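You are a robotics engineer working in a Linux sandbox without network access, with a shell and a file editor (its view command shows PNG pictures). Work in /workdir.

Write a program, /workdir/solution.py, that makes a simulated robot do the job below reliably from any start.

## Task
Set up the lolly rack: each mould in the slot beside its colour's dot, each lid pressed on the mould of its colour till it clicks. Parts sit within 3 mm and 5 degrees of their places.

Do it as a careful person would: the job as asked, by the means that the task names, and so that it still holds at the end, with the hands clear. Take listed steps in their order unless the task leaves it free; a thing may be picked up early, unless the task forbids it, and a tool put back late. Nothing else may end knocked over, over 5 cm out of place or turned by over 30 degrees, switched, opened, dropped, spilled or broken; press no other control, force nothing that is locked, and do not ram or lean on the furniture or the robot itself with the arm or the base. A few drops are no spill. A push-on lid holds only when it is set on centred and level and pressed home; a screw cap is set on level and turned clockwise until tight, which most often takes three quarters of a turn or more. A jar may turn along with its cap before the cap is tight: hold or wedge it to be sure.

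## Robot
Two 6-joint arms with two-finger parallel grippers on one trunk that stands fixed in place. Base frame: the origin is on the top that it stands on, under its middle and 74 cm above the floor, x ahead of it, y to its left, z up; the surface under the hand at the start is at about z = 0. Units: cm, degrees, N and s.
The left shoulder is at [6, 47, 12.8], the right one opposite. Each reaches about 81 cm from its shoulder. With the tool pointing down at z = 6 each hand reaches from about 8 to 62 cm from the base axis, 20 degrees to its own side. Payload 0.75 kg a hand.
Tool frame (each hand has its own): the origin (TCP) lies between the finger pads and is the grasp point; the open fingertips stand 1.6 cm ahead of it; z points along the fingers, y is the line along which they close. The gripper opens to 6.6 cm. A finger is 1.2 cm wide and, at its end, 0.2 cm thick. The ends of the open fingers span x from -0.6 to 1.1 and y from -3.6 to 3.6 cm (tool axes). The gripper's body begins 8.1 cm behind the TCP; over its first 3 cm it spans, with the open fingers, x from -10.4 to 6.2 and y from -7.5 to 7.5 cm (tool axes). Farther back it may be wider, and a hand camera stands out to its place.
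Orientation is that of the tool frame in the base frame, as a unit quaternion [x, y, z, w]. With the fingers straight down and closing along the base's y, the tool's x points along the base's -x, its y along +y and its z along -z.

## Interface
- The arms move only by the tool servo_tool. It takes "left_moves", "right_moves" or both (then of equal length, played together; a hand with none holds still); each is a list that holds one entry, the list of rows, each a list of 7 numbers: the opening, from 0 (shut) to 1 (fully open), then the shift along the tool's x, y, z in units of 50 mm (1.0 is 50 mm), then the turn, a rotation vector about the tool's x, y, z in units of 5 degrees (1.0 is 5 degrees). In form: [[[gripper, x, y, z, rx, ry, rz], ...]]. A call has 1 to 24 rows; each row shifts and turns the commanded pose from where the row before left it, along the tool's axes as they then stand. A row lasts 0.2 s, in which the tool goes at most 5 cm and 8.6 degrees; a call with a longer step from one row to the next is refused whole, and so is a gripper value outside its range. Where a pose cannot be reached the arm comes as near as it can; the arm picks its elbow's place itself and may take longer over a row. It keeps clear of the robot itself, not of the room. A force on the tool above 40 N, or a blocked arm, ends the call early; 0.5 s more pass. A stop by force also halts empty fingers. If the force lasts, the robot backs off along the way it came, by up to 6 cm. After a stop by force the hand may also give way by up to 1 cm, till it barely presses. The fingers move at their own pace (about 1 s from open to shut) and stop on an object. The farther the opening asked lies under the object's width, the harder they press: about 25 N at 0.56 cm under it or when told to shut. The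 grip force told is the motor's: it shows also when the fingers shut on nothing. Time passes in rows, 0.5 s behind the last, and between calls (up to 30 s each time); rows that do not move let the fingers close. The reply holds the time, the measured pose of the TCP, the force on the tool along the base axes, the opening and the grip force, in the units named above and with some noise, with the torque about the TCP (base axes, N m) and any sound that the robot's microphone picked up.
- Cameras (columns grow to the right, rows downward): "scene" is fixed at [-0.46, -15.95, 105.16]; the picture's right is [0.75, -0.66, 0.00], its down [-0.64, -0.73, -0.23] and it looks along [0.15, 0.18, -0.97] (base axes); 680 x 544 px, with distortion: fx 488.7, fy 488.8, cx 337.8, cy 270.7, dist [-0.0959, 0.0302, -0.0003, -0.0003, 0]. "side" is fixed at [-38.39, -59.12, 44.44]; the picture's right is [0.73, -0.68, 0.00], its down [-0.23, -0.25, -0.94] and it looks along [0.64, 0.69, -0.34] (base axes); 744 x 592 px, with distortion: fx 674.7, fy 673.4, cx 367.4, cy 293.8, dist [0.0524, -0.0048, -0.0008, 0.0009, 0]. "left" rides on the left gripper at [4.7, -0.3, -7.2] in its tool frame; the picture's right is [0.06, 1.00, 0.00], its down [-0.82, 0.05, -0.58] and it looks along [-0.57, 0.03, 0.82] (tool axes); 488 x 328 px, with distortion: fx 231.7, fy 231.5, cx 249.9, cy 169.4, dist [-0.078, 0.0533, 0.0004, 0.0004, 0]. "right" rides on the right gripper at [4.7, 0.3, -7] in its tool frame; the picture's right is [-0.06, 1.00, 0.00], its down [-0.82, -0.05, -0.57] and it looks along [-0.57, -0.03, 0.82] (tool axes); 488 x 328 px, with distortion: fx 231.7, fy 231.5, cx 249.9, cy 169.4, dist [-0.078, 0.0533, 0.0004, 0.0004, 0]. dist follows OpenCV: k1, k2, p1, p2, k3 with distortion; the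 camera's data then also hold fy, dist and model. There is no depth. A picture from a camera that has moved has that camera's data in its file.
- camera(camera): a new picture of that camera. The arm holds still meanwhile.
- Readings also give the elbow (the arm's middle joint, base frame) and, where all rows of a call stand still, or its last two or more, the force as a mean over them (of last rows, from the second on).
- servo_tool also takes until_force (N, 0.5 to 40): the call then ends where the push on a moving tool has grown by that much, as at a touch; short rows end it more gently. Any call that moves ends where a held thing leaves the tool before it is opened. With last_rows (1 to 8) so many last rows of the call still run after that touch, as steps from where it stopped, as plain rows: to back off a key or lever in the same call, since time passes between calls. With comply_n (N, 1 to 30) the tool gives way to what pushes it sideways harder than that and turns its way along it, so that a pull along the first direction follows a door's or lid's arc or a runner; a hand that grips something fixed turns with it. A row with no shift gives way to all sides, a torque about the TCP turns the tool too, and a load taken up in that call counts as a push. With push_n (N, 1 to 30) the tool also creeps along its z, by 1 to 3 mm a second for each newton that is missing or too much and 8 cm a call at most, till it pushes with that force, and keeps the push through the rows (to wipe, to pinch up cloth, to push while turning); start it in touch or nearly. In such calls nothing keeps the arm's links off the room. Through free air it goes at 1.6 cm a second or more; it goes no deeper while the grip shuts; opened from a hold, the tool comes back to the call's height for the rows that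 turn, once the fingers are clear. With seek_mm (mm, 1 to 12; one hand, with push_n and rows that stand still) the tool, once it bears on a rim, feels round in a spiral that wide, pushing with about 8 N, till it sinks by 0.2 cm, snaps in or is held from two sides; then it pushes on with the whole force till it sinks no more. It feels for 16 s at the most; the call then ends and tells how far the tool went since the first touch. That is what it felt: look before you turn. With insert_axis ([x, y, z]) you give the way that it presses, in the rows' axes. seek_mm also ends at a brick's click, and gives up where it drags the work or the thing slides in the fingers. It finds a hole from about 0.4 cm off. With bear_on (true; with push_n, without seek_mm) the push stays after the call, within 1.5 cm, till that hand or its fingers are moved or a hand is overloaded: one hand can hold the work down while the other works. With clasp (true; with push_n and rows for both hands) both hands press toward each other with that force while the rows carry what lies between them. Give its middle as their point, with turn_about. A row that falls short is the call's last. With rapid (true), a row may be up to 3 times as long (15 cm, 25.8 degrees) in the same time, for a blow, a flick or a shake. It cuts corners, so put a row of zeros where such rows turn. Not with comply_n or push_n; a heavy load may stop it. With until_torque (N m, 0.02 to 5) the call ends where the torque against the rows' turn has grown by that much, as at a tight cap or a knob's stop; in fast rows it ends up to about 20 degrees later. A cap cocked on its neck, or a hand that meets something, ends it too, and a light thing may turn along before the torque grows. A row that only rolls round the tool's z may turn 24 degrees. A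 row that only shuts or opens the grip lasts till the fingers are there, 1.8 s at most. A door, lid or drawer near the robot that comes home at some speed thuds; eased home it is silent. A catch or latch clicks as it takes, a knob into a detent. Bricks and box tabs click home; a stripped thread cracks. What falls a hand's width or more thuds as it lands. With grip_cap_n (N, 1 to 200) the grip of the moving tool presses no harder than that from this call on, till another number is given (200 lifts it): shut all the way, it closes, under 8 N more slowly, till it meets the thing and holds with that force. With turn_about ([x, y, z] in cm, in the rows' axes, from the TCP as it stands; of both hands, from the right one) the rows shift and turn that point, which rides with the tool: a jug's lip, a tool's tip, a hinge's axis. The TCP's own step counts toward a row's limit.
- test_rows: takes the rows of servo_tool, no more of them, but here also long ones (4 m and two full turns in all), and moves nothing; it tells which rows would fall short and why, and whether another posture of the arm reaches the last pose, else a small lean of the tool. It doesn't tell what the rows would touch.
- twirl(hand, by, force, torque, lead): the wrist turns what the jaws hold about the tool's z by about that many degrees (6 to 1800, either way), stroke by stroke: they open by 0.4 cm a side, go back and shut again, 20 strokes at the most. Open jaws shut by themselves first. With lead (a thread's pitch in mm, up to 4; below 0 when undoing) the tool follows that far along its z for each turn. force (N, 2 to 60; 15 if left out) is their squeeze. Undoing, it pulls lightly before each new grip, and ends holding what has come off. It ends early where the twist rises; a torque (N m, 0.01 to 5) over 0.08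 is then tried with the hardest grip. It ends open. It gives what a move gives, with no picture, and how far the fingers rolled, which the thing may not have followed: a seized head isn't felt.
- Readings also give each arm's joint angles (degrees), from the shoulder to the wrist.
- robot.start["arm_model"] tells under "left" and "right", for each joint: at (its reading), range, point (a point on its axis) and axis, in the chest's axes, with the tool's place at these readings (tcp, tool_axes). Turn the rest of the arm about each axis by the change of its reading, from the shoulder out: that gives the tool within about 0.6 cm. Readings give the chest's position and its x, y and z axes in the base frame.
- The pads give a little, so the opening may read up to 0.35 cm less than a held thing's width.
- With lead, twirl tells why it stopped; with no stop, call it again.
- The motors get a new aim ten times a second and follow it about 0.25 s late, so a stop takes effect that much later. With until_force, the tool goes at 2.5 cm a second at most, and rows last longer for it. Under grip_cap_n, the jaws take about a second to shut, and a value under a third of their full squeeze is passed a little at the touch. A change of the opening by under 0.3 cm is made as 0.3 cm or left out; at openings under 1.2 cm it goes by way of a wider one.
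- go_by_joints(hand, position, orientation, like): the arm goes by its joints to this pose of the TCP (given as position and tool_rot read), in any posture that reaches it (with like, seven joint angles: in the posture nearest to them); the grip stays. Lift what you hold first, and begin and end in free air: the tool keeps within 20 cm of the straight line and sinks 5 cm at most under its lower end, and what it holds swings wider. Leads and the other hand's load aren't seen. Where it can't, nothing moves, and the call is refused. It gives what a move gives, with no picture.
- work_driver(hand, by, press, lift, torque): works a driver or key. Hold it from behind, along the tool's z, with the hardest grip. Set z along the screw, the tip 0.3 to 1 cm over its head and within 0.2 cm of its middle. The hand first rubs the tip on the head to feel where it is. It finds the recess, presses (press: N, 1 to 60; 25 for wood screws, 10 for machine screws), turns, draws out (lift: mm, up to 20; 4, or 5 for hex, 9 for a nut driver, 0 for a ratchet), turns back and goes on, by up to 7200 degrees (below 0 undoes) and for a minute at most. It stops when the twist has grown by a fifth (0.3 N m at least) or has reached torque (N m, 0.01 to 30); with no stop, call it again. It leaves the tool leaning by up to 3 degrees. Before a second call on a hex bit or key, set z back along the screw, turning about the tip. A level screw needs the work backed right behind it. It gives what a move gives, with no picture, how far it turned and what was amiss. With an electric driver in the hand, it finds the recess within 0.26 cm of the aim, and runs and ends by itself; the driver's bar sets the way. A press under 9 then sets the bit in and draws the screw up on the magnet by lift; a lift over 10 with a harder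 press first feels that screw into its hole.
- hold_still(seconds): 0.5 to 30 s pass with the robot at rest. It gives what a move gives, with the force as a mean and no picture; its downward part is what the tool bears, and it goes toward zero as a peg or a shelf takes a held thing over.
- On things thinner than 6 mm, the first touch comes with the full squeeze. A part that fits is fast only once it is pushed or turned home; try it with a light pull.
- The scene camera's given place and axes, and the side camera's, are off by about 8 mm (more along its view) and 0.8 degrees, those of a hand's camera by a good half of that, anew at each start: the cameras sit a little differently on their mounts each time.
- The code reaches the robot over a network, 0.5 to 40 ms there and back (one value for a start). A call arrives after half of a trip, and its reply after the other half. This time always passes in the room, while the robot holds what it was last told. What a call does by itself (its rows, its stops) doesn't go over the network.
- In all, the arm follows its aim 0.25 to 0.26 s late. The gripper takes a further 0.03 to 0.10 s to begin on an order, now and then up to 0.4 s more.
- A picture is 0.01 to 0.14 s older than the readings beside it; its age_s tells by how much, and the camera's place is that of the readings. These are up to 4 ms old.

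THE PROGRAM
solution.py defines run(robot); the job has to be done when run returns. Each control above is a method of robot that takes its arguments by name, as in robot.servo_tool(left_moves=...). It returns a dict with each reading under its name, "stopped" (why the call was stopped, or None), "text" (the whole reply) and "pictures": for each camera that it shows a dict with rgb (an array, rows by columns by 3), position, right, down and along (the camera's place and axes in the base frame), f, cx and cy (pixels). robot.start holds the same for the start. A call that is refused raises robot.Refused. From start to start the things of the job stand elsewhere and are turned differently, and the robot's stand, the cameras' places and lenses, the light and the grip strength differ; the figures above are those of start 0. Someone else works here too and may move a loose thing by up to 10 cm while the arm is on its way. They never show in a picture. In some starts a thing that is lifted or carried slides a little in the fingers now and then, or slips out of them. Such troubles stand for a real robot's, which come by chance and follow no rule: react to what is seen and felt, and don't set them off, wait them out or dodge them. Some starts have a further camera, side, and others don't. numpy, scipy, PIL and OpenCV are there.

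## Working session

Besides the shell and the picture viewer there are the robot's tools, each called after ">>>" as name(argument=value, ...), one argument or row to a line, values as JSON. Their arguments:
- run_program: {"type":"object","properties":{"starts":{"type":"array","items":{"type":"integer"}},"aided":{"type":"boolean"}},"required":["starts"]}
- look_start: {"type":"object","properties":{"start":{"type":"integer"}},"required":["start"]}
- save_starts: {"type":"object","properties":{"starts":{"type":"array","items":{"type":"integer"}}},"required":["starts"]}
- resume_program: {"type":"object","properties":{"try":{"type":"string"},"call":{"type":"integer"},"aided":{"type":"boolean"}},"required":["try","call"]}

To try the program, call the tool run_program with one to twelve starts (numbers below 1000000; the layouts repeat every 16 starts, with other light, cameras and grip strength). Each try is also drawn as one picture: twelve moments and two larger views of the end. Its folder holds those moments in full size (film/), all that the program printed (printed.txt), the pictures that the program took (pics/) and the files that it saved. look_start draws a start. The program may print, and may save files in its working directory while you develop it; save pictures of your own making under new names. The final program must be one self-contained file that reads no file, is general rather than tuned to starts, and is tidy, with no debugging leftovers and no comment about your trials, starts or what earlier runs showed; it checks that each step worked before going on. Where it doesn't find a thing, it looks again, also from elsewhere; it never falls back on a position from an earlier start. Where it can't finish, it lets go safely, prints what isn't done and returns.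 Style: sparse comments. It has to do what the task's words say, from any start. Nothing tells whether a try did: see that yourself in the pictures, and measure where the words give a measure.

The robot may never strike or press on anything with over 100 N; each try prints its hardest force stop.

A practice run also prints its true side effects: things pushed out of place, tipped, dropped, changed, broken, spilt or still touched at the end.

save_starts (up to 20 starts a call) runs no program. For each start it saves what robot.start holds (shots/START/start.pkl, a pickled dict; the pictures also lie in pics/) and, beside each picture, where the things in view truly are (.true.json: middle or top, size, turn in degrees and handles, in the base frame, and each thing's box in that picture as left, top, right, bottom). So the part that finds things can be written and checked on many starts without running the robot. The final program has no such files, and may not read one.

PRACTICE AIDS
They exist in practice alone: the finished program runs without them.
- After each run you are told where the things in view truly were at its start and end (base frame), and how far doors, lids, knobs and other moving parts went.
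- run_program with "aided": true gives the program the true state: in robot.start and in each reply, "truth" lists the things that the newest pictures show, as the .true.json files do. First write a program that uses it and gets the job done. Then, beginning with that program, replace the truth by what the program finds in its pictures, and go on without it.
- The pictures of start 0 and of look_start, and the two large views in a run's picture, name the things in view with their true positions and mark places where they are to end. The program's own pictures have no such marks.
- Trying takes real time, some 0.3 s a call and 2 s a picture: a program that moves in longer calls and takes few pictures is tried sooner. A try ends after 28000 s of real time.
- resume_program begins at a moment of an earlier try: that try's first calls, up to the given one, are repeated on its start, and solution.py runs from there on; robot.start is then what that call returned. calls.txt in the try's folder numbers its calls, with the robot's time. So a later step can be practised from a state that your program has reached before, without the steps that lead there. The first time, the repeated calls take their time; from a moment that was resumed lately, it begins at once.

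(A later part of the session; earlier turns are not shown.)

```bash
cd /workdir; cat src/shapes.py src/world.py src/kin.py; cat dev/replay.py dev/harness.py dev/pl1.py dev/q.sh dev/r.sh dev/ed.py
```

```text
from geo import *


# Shapes. A mould's origin is the middle of its mouth and a lid's the middle of its plate's underside,
# so the two coincide once the lid is home. The rack's and the holder's origin is the middle of the top.

COLOURS = ("blue", "green", "yellow", "red")
RACK_TOP, HOLDER_TOP = 8.2, 6.8
MOULD_HEIGHT, COLLAR, PLUG, STICK_END, HANDLE_END = 8.8, 1.2, 0.6, 6.1, 4.8
QUADRANTS = ((1, 1), (-1, 1), (-1, -1), (1, -1))
SLOT, SLOT_HALF, DOT, DOT_RADIUS = (4.5, 3.0), (2.35, 1.25), (8.63, 3.0), 0.91
HALF_TURN = flat(0, 0, 180)
WIDEST, PAD = 6.6, 0.3


def ring(hx, hy, z, radius=0.0):
    """Corners of a rounded rectangle, counter-clockwise."""
    steps = np.radians([0, 30, 60, 90] if radius else [0])
    return np.array([(sx * (hx - radius) + radius * math.cos(k * math.pi / 2 + a),
                      sy * (hy - radius) + radius * math.sin(k * math.pi / 2 + a), z)
                     for k, (sx, sy) in enumerate(QUADRANTS) for a in steps])


class Shape:
    """Convex pieces for the outline, creases within it, boxes for clearance, and points spread through them."""

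    def __init__(self, name, pieces, creases=()):
        self.name, self.creases = name, creases
        self.pieces = [np.vstack(rings) for rings in pieces]
        self.boxes = np.array([box(*zip(p.min(0), p.max(0))) for p in self.pieces])
        self.vertices = np.vstack(self.pieces)
        self.middle = (self.vertices.min(0) + self.vertices.max(0)) / 2
        grids = [itertools.product(*(np.linspace(-0.7 * h, 0.7 * h, min(7, 1 + round(2 * h))) for h in B[3, :3]))
                 for B in self.boxes]
        self.points = np.vstack([apply(B, list(grid)) for B, grid in zip(self.boxes, grids)])

    def at(self, T):
        return [apply(T, p) for p in self.pieces]

    def squeezed(self, share):
        return Shape(self.name, [[p * (share, 1, 1)] for p in self.pieces], [c * (share, 1, 1) for c in self.creases])

    def apart(self, A, B):
        """How far the shape moves between two poses, at most; a half turn about its axis changes nothing."""
        return min(norm(apply(A, self.vertices) - apply(T, self.vertices)).max() for T in (B, B @ HALF_TURN))


MOULD = Shape("mould", [[ring(2.7, 1.38, 0, 0.65), ring(2.7, 1.38, -COLLAR, 0.65)],
                        [ring(2.3, 1.17, -COLLAR, 0.5), ring(2.05, 1.1, -MOULD_HEIGHT, 0.5)]],
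              [ring(2.14, 1.09, 0, 0.5), ring(2.0, 0.97, -8.5, 0.3)])
LID = Shape("lid", [[ring(1.0, 0.58, 0.37, 0.28), ring(1.0, 0.58, 4.47, 0.28), ring(0.67, 0.3, HANDLE_END)],
                    [ring(0.56, 0.15, -PLUG), ring(0.56, 0.15, -5.75), ring(0.26, 0.15, -STICK_END)],
                    [ring(2.87, 1.6, 0, 0.6), ring(2.87, 1.6, 0.48, 0.6)],
                    [ring(1.98, 0.88, 0), ring(1.98, 0.88, -PLUG)]],
            [ring(2.77, 1.57, 0.48, 0.65)])
RACK = Shape("rack", [[ring(10.5, 6.5, 0), ring(10.5, 6.5, -RACK_TOP)]])
HOLDER = Shape("holder", [[ring(11.8, 4, 0), ring(11.8, 4, -HOLDER_TOP)]])

# The leaflet's origin is the middle of its foot, with x pointing to its back.
BOARD = pose(turn(Y, 35))
PAGE = apply(BOARD, [(0, 21, 0), (0, 21, 29.7), (0, -21, 29.7), (0, -21, 0)])
LEAFLET = Shape("leaflet", [[ring(9.6, 21, 0) + 9.6 * X, ring(0.3, 21, 26.5) + 18.9 * X]])
LEAFLET.boxes = np.vstack([placed(BOARD, [box((0, 3), (-21, 21), (0, 32.4))]), [box((9.5, 19.3), (-21, 21), (0, 13))]])

TABLE = np.array([box((-40, 110), (-150, 150), (-30, 0))])
TRUNK = np.array([box((-5.5, 5.5), (-5.5, 5.5), (0, 5)), box((-25, 4), (-4, 4), (5, 12)),
                  box((-25, 2), (-3, 3), (12, 52)), box((-25, 6), (-11, 11), (52, 75))])
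ARM_BASE = np.vstack([placed(flat(0, 0, yaw), [box((-10, 10), (-4.2, 4.2), (0, 1.8))]) for yaw in (0, 45, 90, 135)]
                     + [placed(flat(0, 0, yaw), [box((-6, 6), (-3.5, 3.5), (0, 9))]) for yaw in (0, 60, 120)]
                     + [[box((-4.5, 4.5), (-4.5, 4.5), (9, 18)), box((-22, -6), (-5, 5), (0, 6))]])
UPPER_ARM, FOREARM = np.array([box((-4, 4), (-3.5, 3.5), (6, 35))]), np.array([box((-5, 5), (-3.5, 3.5), (-4, 27))])
PALM = np.array([box((-2.5, 2.5), (-7.5, 7.5), (-10, -7.3)), box((2.5, 6.2), (-1.2, 1.2), (-9.4, -7.1)),
                 box((-11.7, -3), (-2.5, 2.5), (-13.9, -9.3)), box((-3.6, 3.6), (-3.6, 3.6), (-23.5, -10))])
FINGER = np.array([box((-0.35, 1.0), (0, 0.45), (0.9, 1.6)), box((-0.7, 1.15), (0.05, 0.8), (0.1, 0.9)),
                   box((-1.1, 1.4), (0.15, 1.25), (-1.0, 0.1)), box((-1.65, 1.7), (0.25, 1.85), (-2.5, -1.0)),
                   box((-2.3, 2.1), (0.4, 2.5), (-4.0, -2.5)), box((-2.6, 3.15), (0.5, 2.7), (-7.3, -4.0))])


def gripper(width):
    """The boxes of a hand in its tool frame, the fingers first."""
    finger = placed(pose(p=Y * width / 2), FINGER)
    return np.vstack([finger, placed(np.diag([1.0, -1, 1, 1]), finger), PALM])


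class Grasp:
    """A way to hold a part: by its head (collar, handle) or tail (body, stick), with the fingers closing
    in a direction about its axis, and the tool pitched from that axis. T is the tool in the part's frame."""

    def __init__(self, shape, head, yaw, pitch):
        self.head, self.pitch, self.across = head, pitch, yaw % 180 == 90
        height = {MOULD: (-5.5, -0.6), LID: (-3.9, 2.6)}[shape][head]
        ahead = 0.9 if shape is LID and head and abs(pitch) > 45 else 0.7 if shape is MOULD and head else 0.4
        self.T = pointing(height * Z, yaw, pitch) @ pose(p=(-PAD, 0, -ahead))
        self.width = 2 * shape.boxes[0 if head else 1][3, 0 if self.across else 1]
        self.opening = min(WIDEST, max(self.width + 1.4, 2.0))
        self.way_in = np.array([backed(self.T, distance) for distance in (0, 1.5, 3.5)])
        self.sweep = placed(self.way_in, gripper(self.opening))
        others = np.delete(shape.boxes, 0 if head else 1, 0)
        self.fits = min(clearance(placed(self.T, gripper(self.width)), others), clearance(self.sweep, shape.boxes).min()) > 0.2


HEAD_PITCHES = (0, 7, 14, 21, 28, 36, 45, 60, 75, 90, 105)
TAIL_PITCHES = (60, 75, 90, 105, 120, 140, 160, 180)
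GRASPS = {shape: [g for head, pitches in ((True, HEAD_PITCHES), (False, TAIL_PITCHES)) for yaw in (0, 90, 180, 270)
                  for pitch in sorted({*pitches, *(-p for p in pitches if p < 180)})
                  if (g := Grasp(shape, head, yaw, pitch)).fits] for shape in (MOULD, LID)}


def resting(shape, R, floor=0.0):
    return pose(R, Z * (floor - (shape.vertices @ R[2]).min()))


# The poses in which a part may come to rest, but for place and heading; each with its support and likelihood.
RESTS = {MOULD: [(resting(MOULD, np.eye(3)), None, 1.0), (pose(p=Z * (RACK_TOP + COLLAR)), RACK, 1.0),
                 (resting(MOULD, turn(X, 180)), None, 0.85)]
         + [(resting(MOULD, R, floor), support, 0.9) for R in (turn(X, 87.3), turn(Y, 85.1))
            for floor, support in ((0, None), (RACK_TOP, RACK))],
         LID: [(resting(LID, turn(X, 103)), None, 1.0), (pose(p=Z * (HOLDER_TOP + PLUG)), HOLDER, 1.0),
               (pose(p=Z * (RACK_TOP + COLLAR)), RACK, 0.95), (resting(LID, turn(X, 103), RACK_TOP), RACK, 0.85),
               (resting(LID, turn(X, 103), HOLDER_TOP), HOLDER, 0.85)]
         + [(resting(LID, R), None, 0.85) for R in (turn(X, 76.5), turn(Y, 114), turn(Y, 67.5))]}
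from arm import *


class Thing:
    def __init__(self, shape, colour=None):
        self.shape, self.colour = shape, colour
        self.T = self.arm = None
        self.home = self.clicked = False
        self.setbacks = self.unseen = self.misses = 0

    def __str__(self):
        return "%s %s" % (self.colour, self.shape.name)

    @property
    def middle(self):
        return apply(self.T, self.shape.middle)

    @property
    def looks(self):
        """The shape as it appears; gripped across its head, a part gives."""
        if self.arm and self.arm.grasp.across and self.arm.grasp.head:
            return self.shape.squeezed(np.clip((self.arm.width + 0.12) / self.arm.grasp.width, 0.8, 1))
        return self.shape

    @property
    def boxes(self):
        return placed(self.T, self.shape.boxes)


class World:
    """Where the arms and the things are believed to be."""

    def __init__(self, robot):
        self.link, self.calibration = Link(robot), Calibration(robot.start)
        self.arms = {h: Arm(self.link, self.calibration, h) for h in HANDS}
        self.rack, self.holder, self.leaflet = Thing(RACK), Thing(HOLDER, "wood"), Thing(LEAFLET)
        self.moulds, self.lids = ({c: Thing(shape, c) for c in COLOURS} for shape in (MOULD, LID))
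        self.parts = [*self.moulds.values(), *self.lids.values()]
        self.dots = {}

    def seat(self, colour, rack=None):
        sx, sy = self.dots[colour]
        return (self.rack.T if rack is None else rack) @ pose(p=(sx * SLOT[0], sy * SLOT[1], COLLAR))

    def twin(self, part):
        return (self.lids if part.shape is MOULD else self.moulds)[part.colour]

    def things(self):
        """All whose place is known; what is held or home moves with its hand or the rack."""
        for part in self.parts:
            if part.arm:
                part.T = part.arm.T @ part.arm.grip
            elif part.home:
                part.T = self.seat(part.colour)
        return [t for t in (self.rack, self.holder, self.leaflet, *self.parts) if t.T is not None]

    def hand_boxes(self, arm, without=()):
        """The boxes of a hand and its load, in the tool frame."""
        if arm.part and arm.part not in without:
            return np.vstack([arm.fingers, placed(arm.grip, arm.part.shape.boxes)])
        return arm.fingers

    def arm_boxes(self, arm, q, hand):
        upper, fore, tool, _ = arm.kin.frames(q)
        return np.concatenate([placed(upper, UPPER_ARM), placed(fore, FOREARM), placed(tool, hand)], -3)

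    def boxes(self, without=(), arms=()):
        """What stands about, and these arms as they are now."""
        return np.vstack([TABLE, TRUNK, *(t.boxes for t in self.things() if t not in without and not t.arm),
                          *(self.arm_boxes(arm, arm.q, self.hand_boxes(arm, without)) for arm in arms)])

    def gauge(self, arm, hand, around, most=4.0):
        """A function that tells how far the arm, with these boxes for its hand, keeps clear in given postures."""
        bases = np.vstack([a.kin.base for a in self.arms.values()])

        def free(q):
            boxes = self.arm_boxes(arm, q, hand)
            least = np.minimum(clearance(boxes, around, most), clearance(boxes[..., 2:, :, :], bases, most))
            camera = boxes[..., 2 + 2 * len(FINGER) + 2, :, :].reshape(-1, 4, 4)
            own = [separation(camera, boxes[..., k, :, :].reshape(-1, 4, 4)).reshape(least.shape) for k in (0, 1)]
            return np.minimum(least, 2 * np.minimum(*own))
        return free
from shapes import *


def tool_pose(reply, hand):
    return pose(Rotation.from_quat(reply[hand + "_tool_rot"]).as_matrix(), reply[hand + "_position"])


class Kinematics:
    """A six-joint arm with a spherical wrist. Joints, in degrees: heading, upper arm from the upright,
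    elbow, forearm roll, wrist bend, tool spin. Only elbow-up postures with a bent wrist are used."""

    def __init__(self, start, hand):
        model, chest = start["arm_model"][hand], pose(np.array(start["chest axes"]).T, start["chest position"])
        at, limits = np.array(model["at"]), np.array(model["range"])
        points = apply(chest, model["point"])
        self.shoulder, elbow, wrist = points[1], points[3], points[5]
        self.upper, self.fore = norm(elbow - self.shoulder), norm(wrist - elbow)
        self.hand = norm(apply(chest, model["tcp"]) - wrist)
        out = np.cross(chest[:3, :3] @ model["axis"][1], Z)
        upper, fore = (math.degrees(math.atan2(v @ out, v[2])) for v in (elbow - self.shoulder, wrist - elbow))
        self.limits = np.array([(-135, 135), limits[1] + upper - at[1], (8, limits[3][1] + fore - upper - at[3]),
                                (-140, 140), (14, limits[5][1]), limits[6]], float)
        self.base = placed(pose(p=self.shoulder * (1, 1, 0)), ARM_BASE)

    @staticmethod
    def link(heading, lean):
        """The axes of a link: under it, to its side and along it."""
        out = np.cos(heading) * X + np.sin(heading) * Y
        return (out * np.cos(lean) - Z * np.sin(lean), np.cos(heading) * Y - np.sin(heading) * X,
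                out * np.sin(lean) + Z * np.cos(lean))

    def frames(self, q):
        """The poses of the upper arm, the forearm and the tool, and the axis of the wrist's bend."""
        heading, upper, bow, roll, bend, spin = np.moveaxis(np.radians(q), -1, 0)[..., None]
        first = pose(np.stack(self.link(heading, upper), -1), self.shoulder)
        under, side, along = self.link(heading, upper + bow)
        elbow = self.shoulder + self.upper * first[..., :3, 2]
        pin = side * np.cos(roll) - under * np.sin(roll)
        toward = under * np.cos(roll) + side * np.sin(roll)
        z = along * np.cos(bend) + toward * np.sin(bend)
        across = toward * np.cos(bend) - along * np.sin(bend)
        axes = np.stack([across * np.cos(spin) + pin * np.sin(spin), pin * np.cos(spin) - across * np.sin(spin), z], -1)
        return (first, pose(np.stack([under, side, along], -1), elbow),
                pose(axes, elbow + self.fore * along + self.hand * z), pin)

    def forward(self, q):
        return self.frames(q)[2]

    def levers(self, q, point, force):
        """The torque about each joint of a force at a point of the tool."""
        first, second, T, pin = self.frames(q)
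        wrist = T[:3, 3] - self.hand * T[:3, 2]
        origins = np.array([self.shoulder, self.shoulder, second[:3, 3], wrist, wrist, wrist])
        axes = np.array([Z, first[:3, 1], first[:3, 1], second[:3, 2], pin, T[:3, 2]])
        return (np.cross(apply(T, point) - origins, force) * axes).sum(1)

    def load(self, q):
        """The lever of the hand's weight about each joint, in units of 40 cm."""
        return self.levers(q, -8 * Z, -Z) / 40

    def joints(self, T):
        """The posture for a tool pose, whatever the limits; stretched out where the pose is too far."""
        z = T[..., :3, 2]
        w = T[..., :3, 3] - self.hand * z - self.shoulder
        d = np.clip(norm(w), 1.0, self.upper + self.fore - 1e-6)
        heading, slope = np.arctan2(w[..., 1], w[..., 0]), np.arctan2(norm(w[..., :2]), w[..., 2])
        upper = slope - np.arccos((self.upper ** 2 + d * d - self.fore ** 2) / (2 * self.upper * d))
        fore = slope + np.arccos((self.fore ** 2 + d * d - self.upper ** 2) / (2 * self.fore * d))
        under, side, along = self.link(heading[..., None], fore[..., None])
        roll = np.arctan2((z * side).sum(-1), (z * under).sum(-1))
        pin = side * np.cos(roll)[..., None] - under * np.sin(roll)[..., None]
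        spin = np.arctan2((pin * T[..., :3, 0]).sum(-1), (pin * T[..., :3, 1]).sum(-1))
        return np.degrees(np.stack([heading, upper, fore - upper, roll, np.radians(between(z, along)), spin], -1))

    def room(self, q):
        """Degrees left to the nearest limit; a wrist that nears the shoulder's axis counts as one."""
        out = self.upper * np.sin(np.radians(q[..., 1])) + self.fore * np.sin(np.radians(q[..., 1] + q[..., 2]))
        return np.minimum(np.minimum(q - self.limits[:, 0], self.limits[:, 1] - q).min(-1), 3 * (out - 6))

    def strain(self, T):
        """A cost for poses near the limits or the end of the reach, infinite for those too near."""
        q = self.joints(T)
        room = self.room(q)
        cost = 2 * ramp(room, 22, 6) ** 2 + 3 * ramp(q[..., 2], 48, 16) ** 2 + (q[..., 3] / 120) ** 2 + (q[..., 5] / 220) ** 2
        return np.where(room > 6, cost, np.inf)
from dv import *
from job import *
import glob,os
def load(run,call,s="*"):
    d=glob.glob('/workdir/runs/%03d_start%s'%(run,s))[0]
    st=pickle.load(open(d+'/start.pkl','rb')); J=Job(Fake(st)); W=J.world
    s=pickle.load(open(d+'/st/%03d.pkl'%call,'rb'))
    W.calibration.x,W.calibration.P,W.dots=s["x"],s["P"],s["dots"]; W.link.note(s["reply"])
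    for t,(T,home,hand) in zip((W.rack,W.holder,W.leaflet,*W.parts),s['things']):
        t.T,t.home=T,home
        if hand: W.arms[hand].hold(t,s['grips'][hand])
    k=sorted(int(x[:-4]) for x in os.listdir(d+'/st')).index(call)
    f=sorted((x for x in glob.glob(d+'/pics/*.png') if '/000_' not in x),key=lambda x:int(x.split('/')[-1].split('_')[0]))[k]; name=f.split('_')[-1][:-4]
    data=json.load(open(f[:-4]+'.json')); data['rgb']=cv2.imread(f)[...,::-1]
    data=data.get('camera',data) if isinstance(data.get('camera'),dict) else data
    v=View(name,data); v.T=W.calibration.camera(v)
    if name in HANDS: W.link.tools[name]=v.given@inv(W.calibration.mounts[name])
    return J,W,v
import re
def lines(run,s,pat):
    return [(int(m[1]),l.rstrip()) for l in open('/workdir/runs/%03d_start%s/printed.txt'%(run,s)) if (m:=re.match(r'\[(\d+) ',l)) and re.search(pat,l)]
"""Development wrapper: logs the steps and saves overlays."""
import sys,time,pickle,os,functools,traceback
sys.path[:0]=['/workdir/src','/workdir/dev']
import job,find,vision
from job import *
from dv import draw,true_pose,named
np.set_printoptions(suppress=True,linewidth=200,precision=2)
S={'calls':0,'job':None,'view':None,'marks':[],'n':0}
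TR={}
def tru(p):
    c,t=TR.get(str(p),(-1,None))[:2]
    return 'true %s yaw %s tilt %s'%(t['centre'],t['yaw'],t['tilt']) if c==S['calls'] else ''
def P(*a): print('[%d %.0fs]'%(S['calls'],S['job'].world.link.reply.get('clock',0)),*a,flush=True)
def deg(d): return np.r_[d[:3],np.degrees(d[3:])]
def flush():
    v=S['view']
    if v is not None and S['marks']:
        k=2 if v.name!='scene' else 1
        im=cv2.resize(np.clip(v.rgb*1.15,0,255).astype(np.uint8),None,fx=k,fy=k,interpolation=cv2.INTER_CUBIC)
        for uv,shown in S['marks']:
            for p,s in zip(uv,shown):
                if abs(p).max()<2000: cv2.circle(im,tuple(((p+.5)*k-.5).round().astype(int)),k-1,(255,0,255) if s else (0,255,255),-1)
        os.makedirs('ov',exist_ok=True); cv2.imwrite('ov/%03d_%s.jpg'%(v.call,v.name),im[...,::-1],[1,88])
    S['marks']=[]
def mark(v,shape,T):
    if v is not S['view']: return
    pts,uv,n=rack_lines(v,T) if shape is RACK else along_loop(v,apply(T,PAGE),5) if shape is LEAFLET else outline(v,shape.at(T),3)
    S['marks'].append((uv,v.shows(pts)))
def wrap(cls,name,after=None,before=None):
    f=getattr(cls,name)
    @functools.wraps(f)
    def g(self,*a,**k):
        c=before(self,*a,**k) if before else None
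        r=f(self,*a,**k)
        if after: after(self,r,c,*a,**k)
        return r
    setattr(cls,name,g)
def gname(g): return '%s%s%d'%('H' if g.head else 'T','x' if g.across else 'y',g.pitch)
def after_call(s,r,c,name,**k):
    for t in r.get('truth') or []:
        o=TR.get(t['name']); th=named(S['job'].world).get(t['name'])
        if o and th and not th.arm and norm(np.subtract(o[1]['centre'],t['centre']))>0.45 and o[2]==th.home and not o[3]: P('   !!MOVED',t['name'],o[1]['centre'],'->',t['centre'],t['yaw'],t['tilt'])
        TR[t['name']]=(S['calls'],t,th and th.home,th and bool(th.arm))
    if r.get('stopped'): P('   STOPPED',r['stopped'])
    for l in r['text'].splitlines():
        if l.startswith('heard'): P('   ',l)
def before_call(s,name,**k): S['calls']+=1
wrap(Link,'call',after_call,before_call)
def state():
    W=S['job'].world
    return dict(x=W.calibration.x.copy(),P=W.calibration.P.copy(),dots=W.dots,reply={k:v for k,v in W.link.reply.items() if k!='truth'},
        things=[(None if t.T is None else t.T.copy(),t.home,t.arm and t.arm.hand) for t in (W.rack,W.holder,W.leaflet,*W.parts)],
        grips={h:a.grip for h,a in W.arms.items()})
def after_look(s,v,c,name):
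    flush(); S['view']=v; v.call=S['calls']
    if name!='scene':
        W=s.world; d=deg(offset(W.arms[name].T@W.calibration.mount(name),v.T))
        pass
    os.makedirs('st',exist_ok=True); pickle.dump(state(),open('st/%03d.pkl'%v.call,'wb'))
wrap(Finder,'look',after_look)
LF={}
_init=Fit.__init__
def finit(self,*a,**k): _init(self,*a,**k); LF['f']=self
Fit.__init__=finit
def after_rack(s,r,c,v,*a):
    f=LF['f']; mark(v,RACK,s.world.rack.T if r else f.T)
    P('   rack',v.name,r,'share %.2f n %d'%(f.share,f.matched),'moved',deg(offset(c,f.T)))
wrap(Finder,'see_rack',after_rack,lambda s,v,*a:s.world.calibration.expect(v)[0])
def after_fix(s,r,c,v,t,w): mark(v,t.shape,t.T); (v.name!='scene' or not r) and P('  ',t.shape.name,r,'share %.2f'%LF['f'].share,deg(offset(c,t.T)))
wrap(Finder,'see_fixture',after_fix,lambda s,v,t,w:t.T.copy())
def after_follow(s,r,c,v,p,*a,**k):
    if sys._getframe(2).f_code.co_name in('take','fit','refresh_around'):
        mark(v,p.shape,r[1]); P('   see',p,'q %.2f'%r[0],deg(offset(c,r[1])),tru(p) if sys._getframe(2).f_code.co_name=='fit' else '')
wrap(Finder,'follow',after_follow,lambda s,v,p,*a,**k:p.T.copy())
def after_loc(s,r,c,v,p):
    if p.T is not None: mark(v,p.shape,p.T)
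    P('   locate',p,'q %.2f'%r,p.T is not None and (p.middle,round(between(p.T[:3,2],Z))),c is not None and p.T is not None and round(p.shape.apart(c,p.T),2),tru(p))
wrap(Finder,'locate',after_loc,lambda s,v,p:p.T)
def after_held(s,r,c,v,a):
    mark(v,a.part.shape,a.T@a.grip); P('   held',a.part,'q %.2f'%r,'w %.2f'%a.width,'change',deg(offset(c,a.grip)),'vs',gname(a.grasp),deg(offset(inv(a.grasp.T),a.grip)),tru(a.part))
wrap(Finder,'see_held',after_held,lambda s,v,a:a.grip.copy())
def after_survey(s,v,c):
    W=s.world; v.blockers=TABLE
    for t in W.things():
        if t is not W.rack: mark(v,t.shape,t.T)
    P('survey',' '.join('%s%s:%s'%(p.colour[0],p.shape.name[0],'?' if p.T is None else '%.0f,%.0f/%d'%(*p.middle[:2],between(p.T[:3,2],Z))) for p in W.parts if not p.home),[t.shape.name for t in (W.rack,W.holder,W.leaflet) if t.T is None] or '')
wrap(Finder,'survey',after_survey)
def after_plan(s,r,c,p,t=None): P('plan',p,r and ' > '.join('%s %s %s%s'%(k,a.hand[0].upper(),gname(g),' roll%d'%d if k=='pick' and d else '') if k!='fit' else 'fit' for k,a,g,d in r))
wrap(Planner,'plan',after_plan)
wrap(Arm,'set_jaws',lambda s,r,c,o: o==0 and P('   shut %.2f'%r))
def after_lean(s,r,c,T,pt,n): P('   lean',n,'F',s.force,'off',deg(offset(T,s.T)),'h %.2f'%((s.T@s.grip)[2,3]-S['job'].world.seat(s.part.colour)[2,3]))
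wrap(Arm,'lean',after_lean)
def after_straight(s,r,c,T,*a,**k):
    if sys._getframe(2).f_code.co_name in('lower','leave'): P('   down z %.1f'%T[2,3],'F',s.force,'off',deg(offset(T,s.T)))
wrap(Arm,'straight',after_straight)
def after_settle(s,r,c,T,within,point=np.zeros(3),**k):
    if S['calls']>c[0]: P('   settle',S['calls']-c[0],'calls',c[1],'->',deg(offset(T@pose(p=point),s.T@pose(p=point))))
wrap(Arm,'settle',after_settle,lambda s,T,within,point=np.zeros(3),**k:(S['calls'],offset(T@pose(p=point),s.T@pose(p=point))[:3]))
def run(robot):
    pickle.dump({k:v for k,v in robot.start.items()},open('start.pkl','wb'))
    t=time.time(); S['job']=J=Job(robot)
    try: J.run()
    finally:
        flush(); P('END real %.0fs cpu %.0fs'%(time.time()-t,time.process_time()),'setbacks',sum(p.setbacks for p in J.world.parts))
from dv import *
def show(steps):
    if steps is None: return 'NONE'
    return ' > '.join('%s %s %s%s%d%s'%(k,a.hand[0].upper(),'H' if g.head else 'T','x' if g.across else 'y',g.pitch,' roll%d'%d if k=='pick' and d else '') if k!='fit' else 'fit' for k,a,g,d in steps)
for s in map(int,sys.argv[1:]):
    W=true_world(s); P=Planner(W); print('---',s,[n for n,t in named(W).items() if t.T is None])
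    todo=list(W.parts); tries=0
    while todo and tries<14:
        p=todo.pop(0); tries+=1
        if p.T is None: p.home=True; continue
        t=time.time(); st=P.plan(p); print('  ',str(p).ljust(13),p.middle[:2].round(),show(st),'%.1fs'%(time.time()-t))
        if st: p.home=True
        else: todo.append(p)
#!/bin/bash
grep -E "Setback|MOVED|STOPPED|plan|in place|While|no way|heard|shut|END|Error|Traceback" /workdir/runs/$1_start$2/printed.txt | cut -c1-${3:-170} | uniq -f2
#!/bin/bash
awk -F'[][ ]' -v a=$3 -v b=$4 '{if($1==""){n=$2}} n>=a && n<=b' /workdir/runs/$1_start$2/printed.txt | cut -c1-${5:-200} | sed 's/  */ /g'
def sub(f,a,b,n=1):
    f='/workdir/src/'+f+'.py'
    s=open(f).read(); assert s.count(a)>=1,(f,a); assert n==0 or s.count(a)==1,(f,a,s.count(a)); open(f,'w').write(s.replace(a,b))
def between(f,a,b,new):
    f='/workdir/src/'+f+'.py'
    s=open(f).read(); i=s.index(a); j=s.index(b,i) if b else len(s); open(f,'w').write(s[:i]+new+s[j:])
```

```bash
cd /workdir; cat src/geo.py src/arm.py
```

```text
"""Sets up the lolly rack: each mould in the slot by its colour's dot, then each lid pressed onto its mould."""

import heapq
import itertools
import math

import cv2
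import numpy as np
from scipy.spatial.transform import Rotation

X, Y, Z = np.eye(3)
HANDS = ("left", "right")
OTHER = {"left": "right", "right": "left"}


class Trouble(Exception):
    """A step did not work out."""


# Poses are 4 x 4 matrices in cm; small changes are six numbers: a shift and a rotation vector.

def norm(v):
    return np.linalg.norm(v, axis=-1)


def unit(v):
    v = np.asarray(v, float)
    return v / np.maximum(norm(v), 1e-12)[..., None]


def rot(vec):
    return cv2.Rodrigues(np.asarray(vec, float).reshape(3, 1))[0]


def rotvec(R):
    return Rotation.from_matrix(R).as_rotvec()


def turn(axis, degrees):
    return rot(unit(axis) * math.radians(degrees))


def between(a, b):
    return np.degrees(np.arccos(np.clip((unit(a) * unit(b)).sum(-1), -1, 1)))


def pose(R=np.eye(3), p=(0, 0, 0)):
    T = np.zeros(np.broadcast_shapes(np.shape(R)[:-2], np.shape(p)[:-1]) + (4, 4))
    T[..., :3, :3], T[..., :3, 3], T[..., 3, 3] = R, p, 1
    return T


def inv(T):
    return pose(T[:3, :3].T, -T[:3, :3].T @ T[:3, 3])


def apply(T, pts):
    return np.asarray(pts, float) @ T[:3, :3].T + T[:3, 3]


def shifted(T, v):
    return pose(T[..., :3, :3], T[..., :3, 3] + v)


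def backed(T, distance):
    return shifted(T, -distance * T[..., :3, 2])


def nudged(T, d):
    """T shifted by d[:3] and turned about its own origin by d[3:], both in the outer frame."""
    return pose(rot(d[3:]) @ T[:3, :3], T[:3, 3] + d[:3])


def offset(A, B):
    """The d with nudged(A, d) == B."""
    return np.concatenate([B[:3, 3] - A[:3, 3], rotvec(B[:3, :3] @ A[:3, :3].T)])


def gap(A, B):
    """Distance in cm and angle in degrees between poses."""
    cosine = ((A[..., :3, :3] * B[..., :3, :3]).sum((-1, -2)) - 1) / 2
    return norm(A[..., :3, 3] - B[..., :3, 3]), np.degrees(np.arccos(np.clip(cosine, -1, 1)))


def line(A, B, count):
    """So many poses from A, which is left out, to B."""
    d = offset(A, B)
    return np.array([nudged(A, d * (i + 1) / count) for i in range(count)])


def flat(x, y, yaw, z=0.0):
    return pose(turn(Z, yaw), (x, y, z))


def yaw_of(T):
    return math.degrees(math.atan2(T[1, 0], T[0, 0]))


def spread(shift, degrees, R=np.eye(3), lever=np.zeros(3)):
    """Covariance of a pose from its deviations along and about the axes R; the lever leads from the pivot to it."""
    both = np.block([[R, np.cross(R.T, lever).T], [0 * R, R]])
    sigma = np.concatenate([np.broadcast_to(shift, 3), np.radians(np.broadcast_to(degrees, 3))])
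    return both @ np.diag(sigma ** 2) @ both.T


def ramp(v, low, high):
    return np.clip((v - low) / (high - low), 0, 1)


def pointing(p, yaw, tilt=0.0, lean=0.0):
    """A tool pose with the fingers down, tipped toward the camera's heading (yaw) and leaned sideways."""
    return pose(turn(Z, yaw) @ turn(Y, -tilt) @ np.diag([-1.0, 1, -1]) @ turn(X, lean), p)


# A box is a pose whose last row holds its half sizes.

def box(x, y, z):
    low, high = np.array([x, y, z], float).T
    B = pose(p=(low + high) / 2)
    B[3, :3] = (high - low) / 2
    return B


def placed(T, boxes):
    T, boxes = np.asarray(T)[..., None, :, :], np.asarray(boxes)
    out = np.empty(T.shape[:-3] + boxes.shape)
    out[..., :3, :], out[..., 3, :] = T[..., :3, :3] @ boxes[:, :3], boxes[:, 3]
    out[..., :3, 3] += T[..., :3, 3]
    return out


def corners(B):
    return apply(B, np.array(list(itertools.product((-1, 1), repeat=3))) * B[3, :3])


def bottom(boxes):
    return (boxes[..., 2, 3] - (np.abs(boxes[..., 2, :3]) * boxes[..., 3, :3]).sum(-1)).min(-1)


def separation(a, b):
    """Lower bounds on the distances between paired boxes, below zero where they overlap."""
    u, v = a[:, :3, :3].transpose(0, 2, 1), b[:, :3, :3].transpose(0, 2, 1)
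    axes = np.concatenate([u, v, unit(np.cross(u[:, :, None], v[:, None]).reshape(-1, 9, 3) + 1e-6)], 1)
    apart = np.abs(axes @ (a[:, :3, 3:] - b[:, :3, 3:]))
    for c in (a, b):
        apart -= np.abs(axes @ c[:, :3, :3]) @ c[:, 3, :3, None]
    return apart.max((1, 2))


def clearance(A, B, most=4.0):
    """The least distance of each set of boxes in A from the boxes B, up to the given most."""
    each = A.reshape(-1, 4, 4)
    local = each[:, :3, 3] @ B[:, :3, :3] - B[:, None, :3, 3] @ B[:, :3, :3]
    j, i = np.nonzero(norm(np.maximum(np.abs(local) - B[:, None, 3, :3], 0)) - norm(each[:, 3, :3]) < most)
    least = np.full(len(each), float(most))
    np.minimum.at(least, i, separation(each[i], B[j]))
    return least.reshape(A.shape[:-2]).min(-1)


def hidden(eye, pts, boxes):
    """Whether a box stands between the eye and each point."""
    start = (eye - boxes[:, None, :3, 3]) @ boxes[:, :3, :3]
    way = (pts - eye) @ boxes[:, :3, :3] + 1e-9
    t0, t1 = (-boxes[:, None, 3, :3] - start) / way, (boxes[:, None, 3, :3] - start) / way
    near, far = np.minimum(t0, t1).max(-1), np.maximum(t0, t1).min(-1)
    return ((near < far) & (near > 0) & (near < 1 - 0.3 / norm(pts - eye))).any(0)
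from calib import *


class Link:
    """Calls the robot and keeps its latest readings."""

    def __init__(self, robot):
        self.robot = robot
        self.note(robot.start)

    def note(self, reply):
        self.reply, self.tools = reply, {h: tool_pose(reply, h) for h in HANDS}

    def call(self, name, **arguments):
        try:
            reply = getattr(self.robot, name)(**arguments)
        except self.robot.Refused as refusal:
            raise Trouble("%s was refused: %s" % (name, refusal)) from None
        if name != "camera":
            self.note(reply)
        return reply


class Arm:
    """Moves one arm in terms of its true posture, making up for the sag and the friction of its joints."""

    GIVE = np.array([0.15, 0.17, 0.15, 0.45, 0.48, 0.5]) / 100  # degrees for each N cm on a joint
    SCATTER = np.array([0.05, 0.16, 0.12, 0.07, 0.07, 0.07])  # degrees by which a nudged joint misses

    def __init__(self, link, calibration, hand):
        self.link, self.calibration, self.hand = link, calibration, hand
        self.kin = calibration.arms[hand]
        self.command, self.synced = link.tools[hand], False
        self.opening = self.width
        self.part = self.grasp = self.grip = None
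        self.heard, self.calibrated = "", False
        # For each joint, command less reading = lag . (direction, direction * load, load, 1).
        self.lag = np.array([(0.2, 0, 0, 0), (0.5, 0.55, -1.1, 0), (0.35, 0.15, -0.4, 0),
                             (0.25, 0, 0, 0), (0.33, 0, 0, 0), (0.35, 0, 0, 0)], float)
        self.doubt = np.array([np.diag([0.15, s, 2 * s, 0.15]) ** 2 for s in (0.01, 0.2, 0.15, 0.2, 0.2, 0.01)])

    @property
    def reply(self):
        return self.link.reply

    @property
    def width(self):
        return self.reply[self.hand + "_grip_width"]

    @property
    def fingers(self):
        """The hand's boxes; pads that give make the opening read less than it is."""
        return gripper(max(self.width, self.grasp.width - 0.1) if self.part else self.width)

    @property
    def force(self):
        return np.array(self.reply.get(self.hand + "_mean force", self.reply[self.hand + "_ft_force"]))

    @property
    def clicked(self):
        return "snap" in self.heard or "click" in self.heard

    @property
    def T(self):
        return self.calibration.true(self.hand, self.link.tools[self.hand])

    @property
    def q(self):
        return self.kin.joints(self.T)

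    def terms(self, q, direction):
        load = self.kin.load(q)
        return np.stack([direction, direction * np.abs(load), load, np.ones(6)], 1)

    def aim(self, q, direction=np.zeros(6), more=0.0):
        """The commanded pose that brings the arm to the true posture q, its joints turning in these directions."""
        q = self.calibration.reading(self.hand, q)
        return self.kin.forward(q + (self.lag * self.terms(q, direction)).sum(1) + more)

    def learn(self, command, direction, moved):
        read = self.kin.joints(self.link.tools[self.hand])
        terms, seen = self.terms(read, direction), self.kin.joints(command) - read
        for j in np.flatnonzero(moved & (np.abs(seen) < 4)):
            gain = self.doubt[j] @ terms[j] / (terms[j] @ self.doubt[j] @ terms[j] + 0.2 ** 2)
            self.lag[j] += gain * (seen[j] - self.lag[j] @ terms[j])
            self.doubt[j] -= 0.9 * np.outer(gain, terms[j] @ self.doubt[j])

    def play(self, poses):
        """Sends commanded poses as rows."""
        steps = [self.command]
        for T in poses:
            far, turned = gap(steps[-1], T)
            steps += list(line(steps[-1], T, max(1, math.ceil(max(far / 4.8, turned / 8.3)))))
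        for first in range(1, len(steps), 24):
            rows = []
            for T in steps[first:first + 24]:
                step = inv(self.command) @ T
                rows.append([min(1.0, max(0.0, self.opening / WIDEST)), *map(float, step[:3, 3] / 5),
                             *map(float, np.degrees(rotvec(step[:3, :3])) / 5)])
                self.command = T
            self.link.call("servo_tool", **{self.hand + "_moves": [rows]})
            self.heard += "".join(row for row in self.reply["text"].splitlines() if row.startswith("heard"))
            if self.reply["stopped"]:
                self.command, self.synced = self.aim(self.q), False
                raise Trouble("the %s arm was stopped: %s" % (self.hand, self.reply["stopped"]))

    def sync(self):
        """An absolute move to where the hand is, after which the robot's own command is known again."""
        T = self.aim(self.q)
        try:
            self.link.call("go_by_joints", hand=self.hand, position=T[:3, 3].tolist(), like=self.reply[self.hand + "_joint angles"],
                           orientation=Rotation.from_matrix(T[:3, :3]).as_quat().tolist())
        except Trouble:
            return
        self.command, self.synced = T, not self.reply["stopped"]

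    def follow(self, path, pace=3.5, halt=True):
        """Goes through true postures, straight in the joints between them, by at most pace cm a row."""
        points, directions, last = [], [], self.q
        for q in path:
            far, turned = gap(self.kin.forward(last), self.kin.forward(q))
            count = max(1, math.ceil(max(far / pace, turned / (2 * pace), np.abs(q - last).max() / (2 * pace + 1))))
            rest = halt and q is not path[-1]
            points += [last + (q - last) * (i + 1) / count for i in range(count)] + [q] * rest
            directions += [np.clip((q - last) / count / 0.12, -1, 1)] * (count + rest)
            last = q
        commands = [self.aim(q, d) for q, d in zip(points, directions)]
        self.play(commands + [commands[-1], commands[-1], self.aim(last)])
        if self.synced and len(points) > 4:
            steady = np.abs(np.sum(directions[-4:], 0)) > 3.9
            self.learn(commands[-1], directions[-1], steady & (np.abs(points[-1] - points[-5]) > 1.5))

    def within_reach(self, T, point):
        """T, leaned about that point of the tool by no more than the joints' limits call for."""
        turns = [angle * turn(Z, heading)[0] for angle in np.radians(np.arange(0, 25, 1.5)) for heading in range(0, 360, 30)]
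        axes = Rotation.from_rotvec(turns).as_matrix() @ T[:3, :3]
        poses = pose(axes, apply(T, point) - axes @ point)
        return next(iter(poses[self.kin.room(self.kin.joints(poses)) > 3]), T)

    def straight(self, T, pace=1.0, point=np.zeros(3)):
        T = self.within_reach(T, point)
        far, turned = gap(self.T, T)
        path = self.kin.joints(line(self.T, T, max(1, math.ceil(max(far / pace, turned / (3 * pace))))))
        if self.kin.room(path).min() < -1 or np.abs(np.diff([self.q, *path], axis=0)).max() > 40:
            raise Trouble("the %s arm cannot go straight there" % self.hand)
        self.follow(list(path), 2 * pace, halt=False)

    def settle(self, T, within, point=np.zeros(3), along=Z):
        """Nudges as few joints as will do till that point of the tool is where T puts it.
        A miss along the given direction counts less."""
        T = self.within_reach(T, point)
        tip, weights, more = pose(p=point), np.eye(6) / math.radians(12 * within), np.zeros((3, 6))
        weights[:3, :3] = (np.eye(3) - 0.75 * np.outer(along, along)) / within
        for _ in range(7):
            q, now = self.q, self.T @ tip
            miss = weights @ offset(now, T @ tip)
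            slopes = weights @ np.array([offset(now, self.kin.forward(q + 0.1 * e) @ tip) / 0.1 for e in np.eye(6)]).T
            risk = (norm(slopes.T) * self.SCATTER) ** 2 / 2
            steps = [np.linalg.lstsq(slopes * used, miss, rcond=None)[0] * used for used in itertools.product((0, 1), repeat=6)]
            step = min(steps, key=lambda s: norm(slopes @ s - miss) ** 2 + risk @ (s != 0) + 0.3 * s @ s)
            if norm(miss) < 1 or not step.any():
                return
            way = np.sign(step).astype(int)
            pulse = self.aim(q + step, way, more[way, range(6)])
            self.play([pulse, pulse, pulse, self.aim(q + step)])
            more[way, range(6)] += np.clip(0.8 * (q + step - self.q), -0.4, 0.4) * np.abs(way)

    def lean(self, T, point, newtons):
        """Holds the tool at T while that point of it pushes down with about this force."""
        q = self.kin.joints(T)
        bent = self.GIVE * self.kin.levers(q, point, -newtons * Z)
        self.play([self.aim(q, more=bent)] * 4)

    def set_jaws(self, opening):
        if abs(opening - self.opening) > 0.15:
            self.opening = opening
            self.play([self.command])
        return self.width

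    def hold(self, part, grip):
        """Notes that the part sits at this pose in the tool frame, and which grasp is nearest to that."""
        def unlike(grasp):
            far, turned = gap(grasp.T, inv(grip))
            return far + turned / 10
        self.part, self.grip, self.grasp, part.arm = part, grip, min(GRASPS[part.shape], key=unlike), self

    def let_go(self):
        if self.part.arm is self:
            self.part.arm = None
        self.part = self.grasp = self.grip = None
```

```bash
cd /workdir; dev/q.sh 016 4 | grep -v MOVED | tail -40; echo; dev/q.sh 016 12 | grep -v MOVED | tail -30; python3 dev/pl1.py 4 12; ls runs/016_start4 runs/016_start12/film
```

```text
The blue lid is in place.
[459 756s] plan green lid pick R Tx120 > hand over L Hx14 > fit
[462 763s] plan green lid pick R Tx-120 > hand over L Hx14 > fit
[475 780s]    shut 0.80
[477 783s] plan green lid hand over L Hx14 > fit
[490 802s]    shut 1.90
[494 810s] plan green lid fit
[510 836s]     heard: snap
The green lid is in place.
[518 846s] plan yellow lid pick R Tx105 > hand over L Hy0 > fit
[529 862s]    shut 0.85
[531 865s] plan yellow lid hand over L Hy0 > fit
[545 885s]    shut 1.12
[549 894s] plan yellow lid fit
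[573 927s]     heard: snap
The yellow lid is in place.
[582 939s] plan red lid pick R Tx-75 roll25 > hand over L Hy-14 > fit
[585 945s] plan red lid None
Setback with the red lid: the right hand cannot get at it.
[591 954s] plan red lid None
There is no way to bring the red lid home for now.
[594 956s] plan red lid None
There is no way to bring the red lid home for now.
[597 958s] plan red lid pick R Hx90 > hand over L Ty120 > hand over R Hy-36 > fit
[599 964s] plan red lid None
Setback with the red lid: the right hand cannot get at it.
[606 974s] plan red lid None
There is no way to bring the red lid home for now.
[609 976s] plan red lid None
There is no way to bring the red lid home for now.
[612 978s] plan red lid None
There is no way to bring the red lid home for now.
[615 980s] plan red lid None
There is no way to bring the red lid home for now.
[618 982s] plan red lid None
There is no way to bring the red lid home for now.
[621 984s] plan red lid None
There is no way to bring the red lid home for now.
Not in place: red lid.
[624 987s] END real 1009s cpu 88s setbacks 12

[471 734s] plan yellow lid fit
[493 764s]     heard: snap
The yellow lid is in place.
[501 775s] plan red lid pick R Ty120 > hand over L Hy-36 > fit
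[516 794s]    shut 0.22
[518 796s] plan red lid hand over L Hy36 > fit
[531 816s]    shut 1.09
[535 824s] plan red lid fit
[583 897s]     heard: snap
The red lid is in place.
[592 910s] plan green lid None
There is no way to bring the green lid home for now.
[595 912s] plan green lid None
There is no way to bring the green lid home for now.
[598 914s] plan green lid None
There is no way to bring the green lid home for now.
[601 916s] plan green lid None
There is no way to bring the green lid home for now.
[604 919s] plan green lid None
There is no way to bring the green lid home for now.
[607 921s] plan green lid None
There is no way to bring the green lid home for now.
[610 923s] plan green lid None
There is no way to bring the green lid home for now.
[613 925s] plan green lid None
There is no way to bring the green lid home for now.
[616 927s] plan green lid None
There is no way to bring the green lid home for now.
Not in place: green lid.
[619 929s] END real 1001s cpu 76s setbacks 10
--- 4 []
   blue mould    [25. 49.] pick L Hx7 > fit 3.4s
   green mould   [19. 25.] pick L Hy0 > fit 0.2s
   yellow mould  [43. 24.] pick L Hy0 > fit 0.2s
   red mould     [35. 34.] pick L Hy0 > fit 0.2s
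   blue lid      [ 27. -18.] pick R Tx-120 > hand over L Hx14 > fit 2.5s
   green lid     [ 41. -28.] pick R Tx90 roll13 > hand over L Hx7 > fit 0.3s
   yellow lid    [ 14. -30.] pick R Tx-120 > hand over L Hy-7 > fit 0.4s
   red lid       [ 36. -21.] pick R Hx-90 > hand over L Ty105 > hand over R Hy-28 > fit 0.4s
--- 12 []
   blue mould    [20. 36.] pick L Hy-21 > fit 2.9s
   green mould   [30. 22.] pick L Hx-7 > set down R Hy7 > fit 0.6s
   yellow mould  [22.  8.] pick R Hy14 > fit 0.3s
   red mould     [50. 22.] pick L Hy0 > set down R Hy0 > fit 0.2s
   blue lid      [ 31. -46.] pick R Tx90 roll13 > hand over L Hy21 > fit 2.4s
   green lid     [ 49. -41.] pick R Hx90 > hand over L Ty90 > hand over R Hy0 > fit 0.3s
   yellow lid    [ 17. -31.] pick R Tx90 > hand over L Hy21 > fit 0.2s
   red lid       [ 39. -33.] pick R Hy0 > fit 0.2s
runs/016_start12/film:
00_0s.png
01_52s.png
02_106s.png
03_180s.png
04_284s.png
05_414s.png
06_593s.png
07_683s.png
08_816s.png
09_914s.png
10_923s.png
11_929s.png

runs/016_start4:
calls.txt
film
film.png
ov
pics
printed.txt
solution.py
st
start.pkl
```

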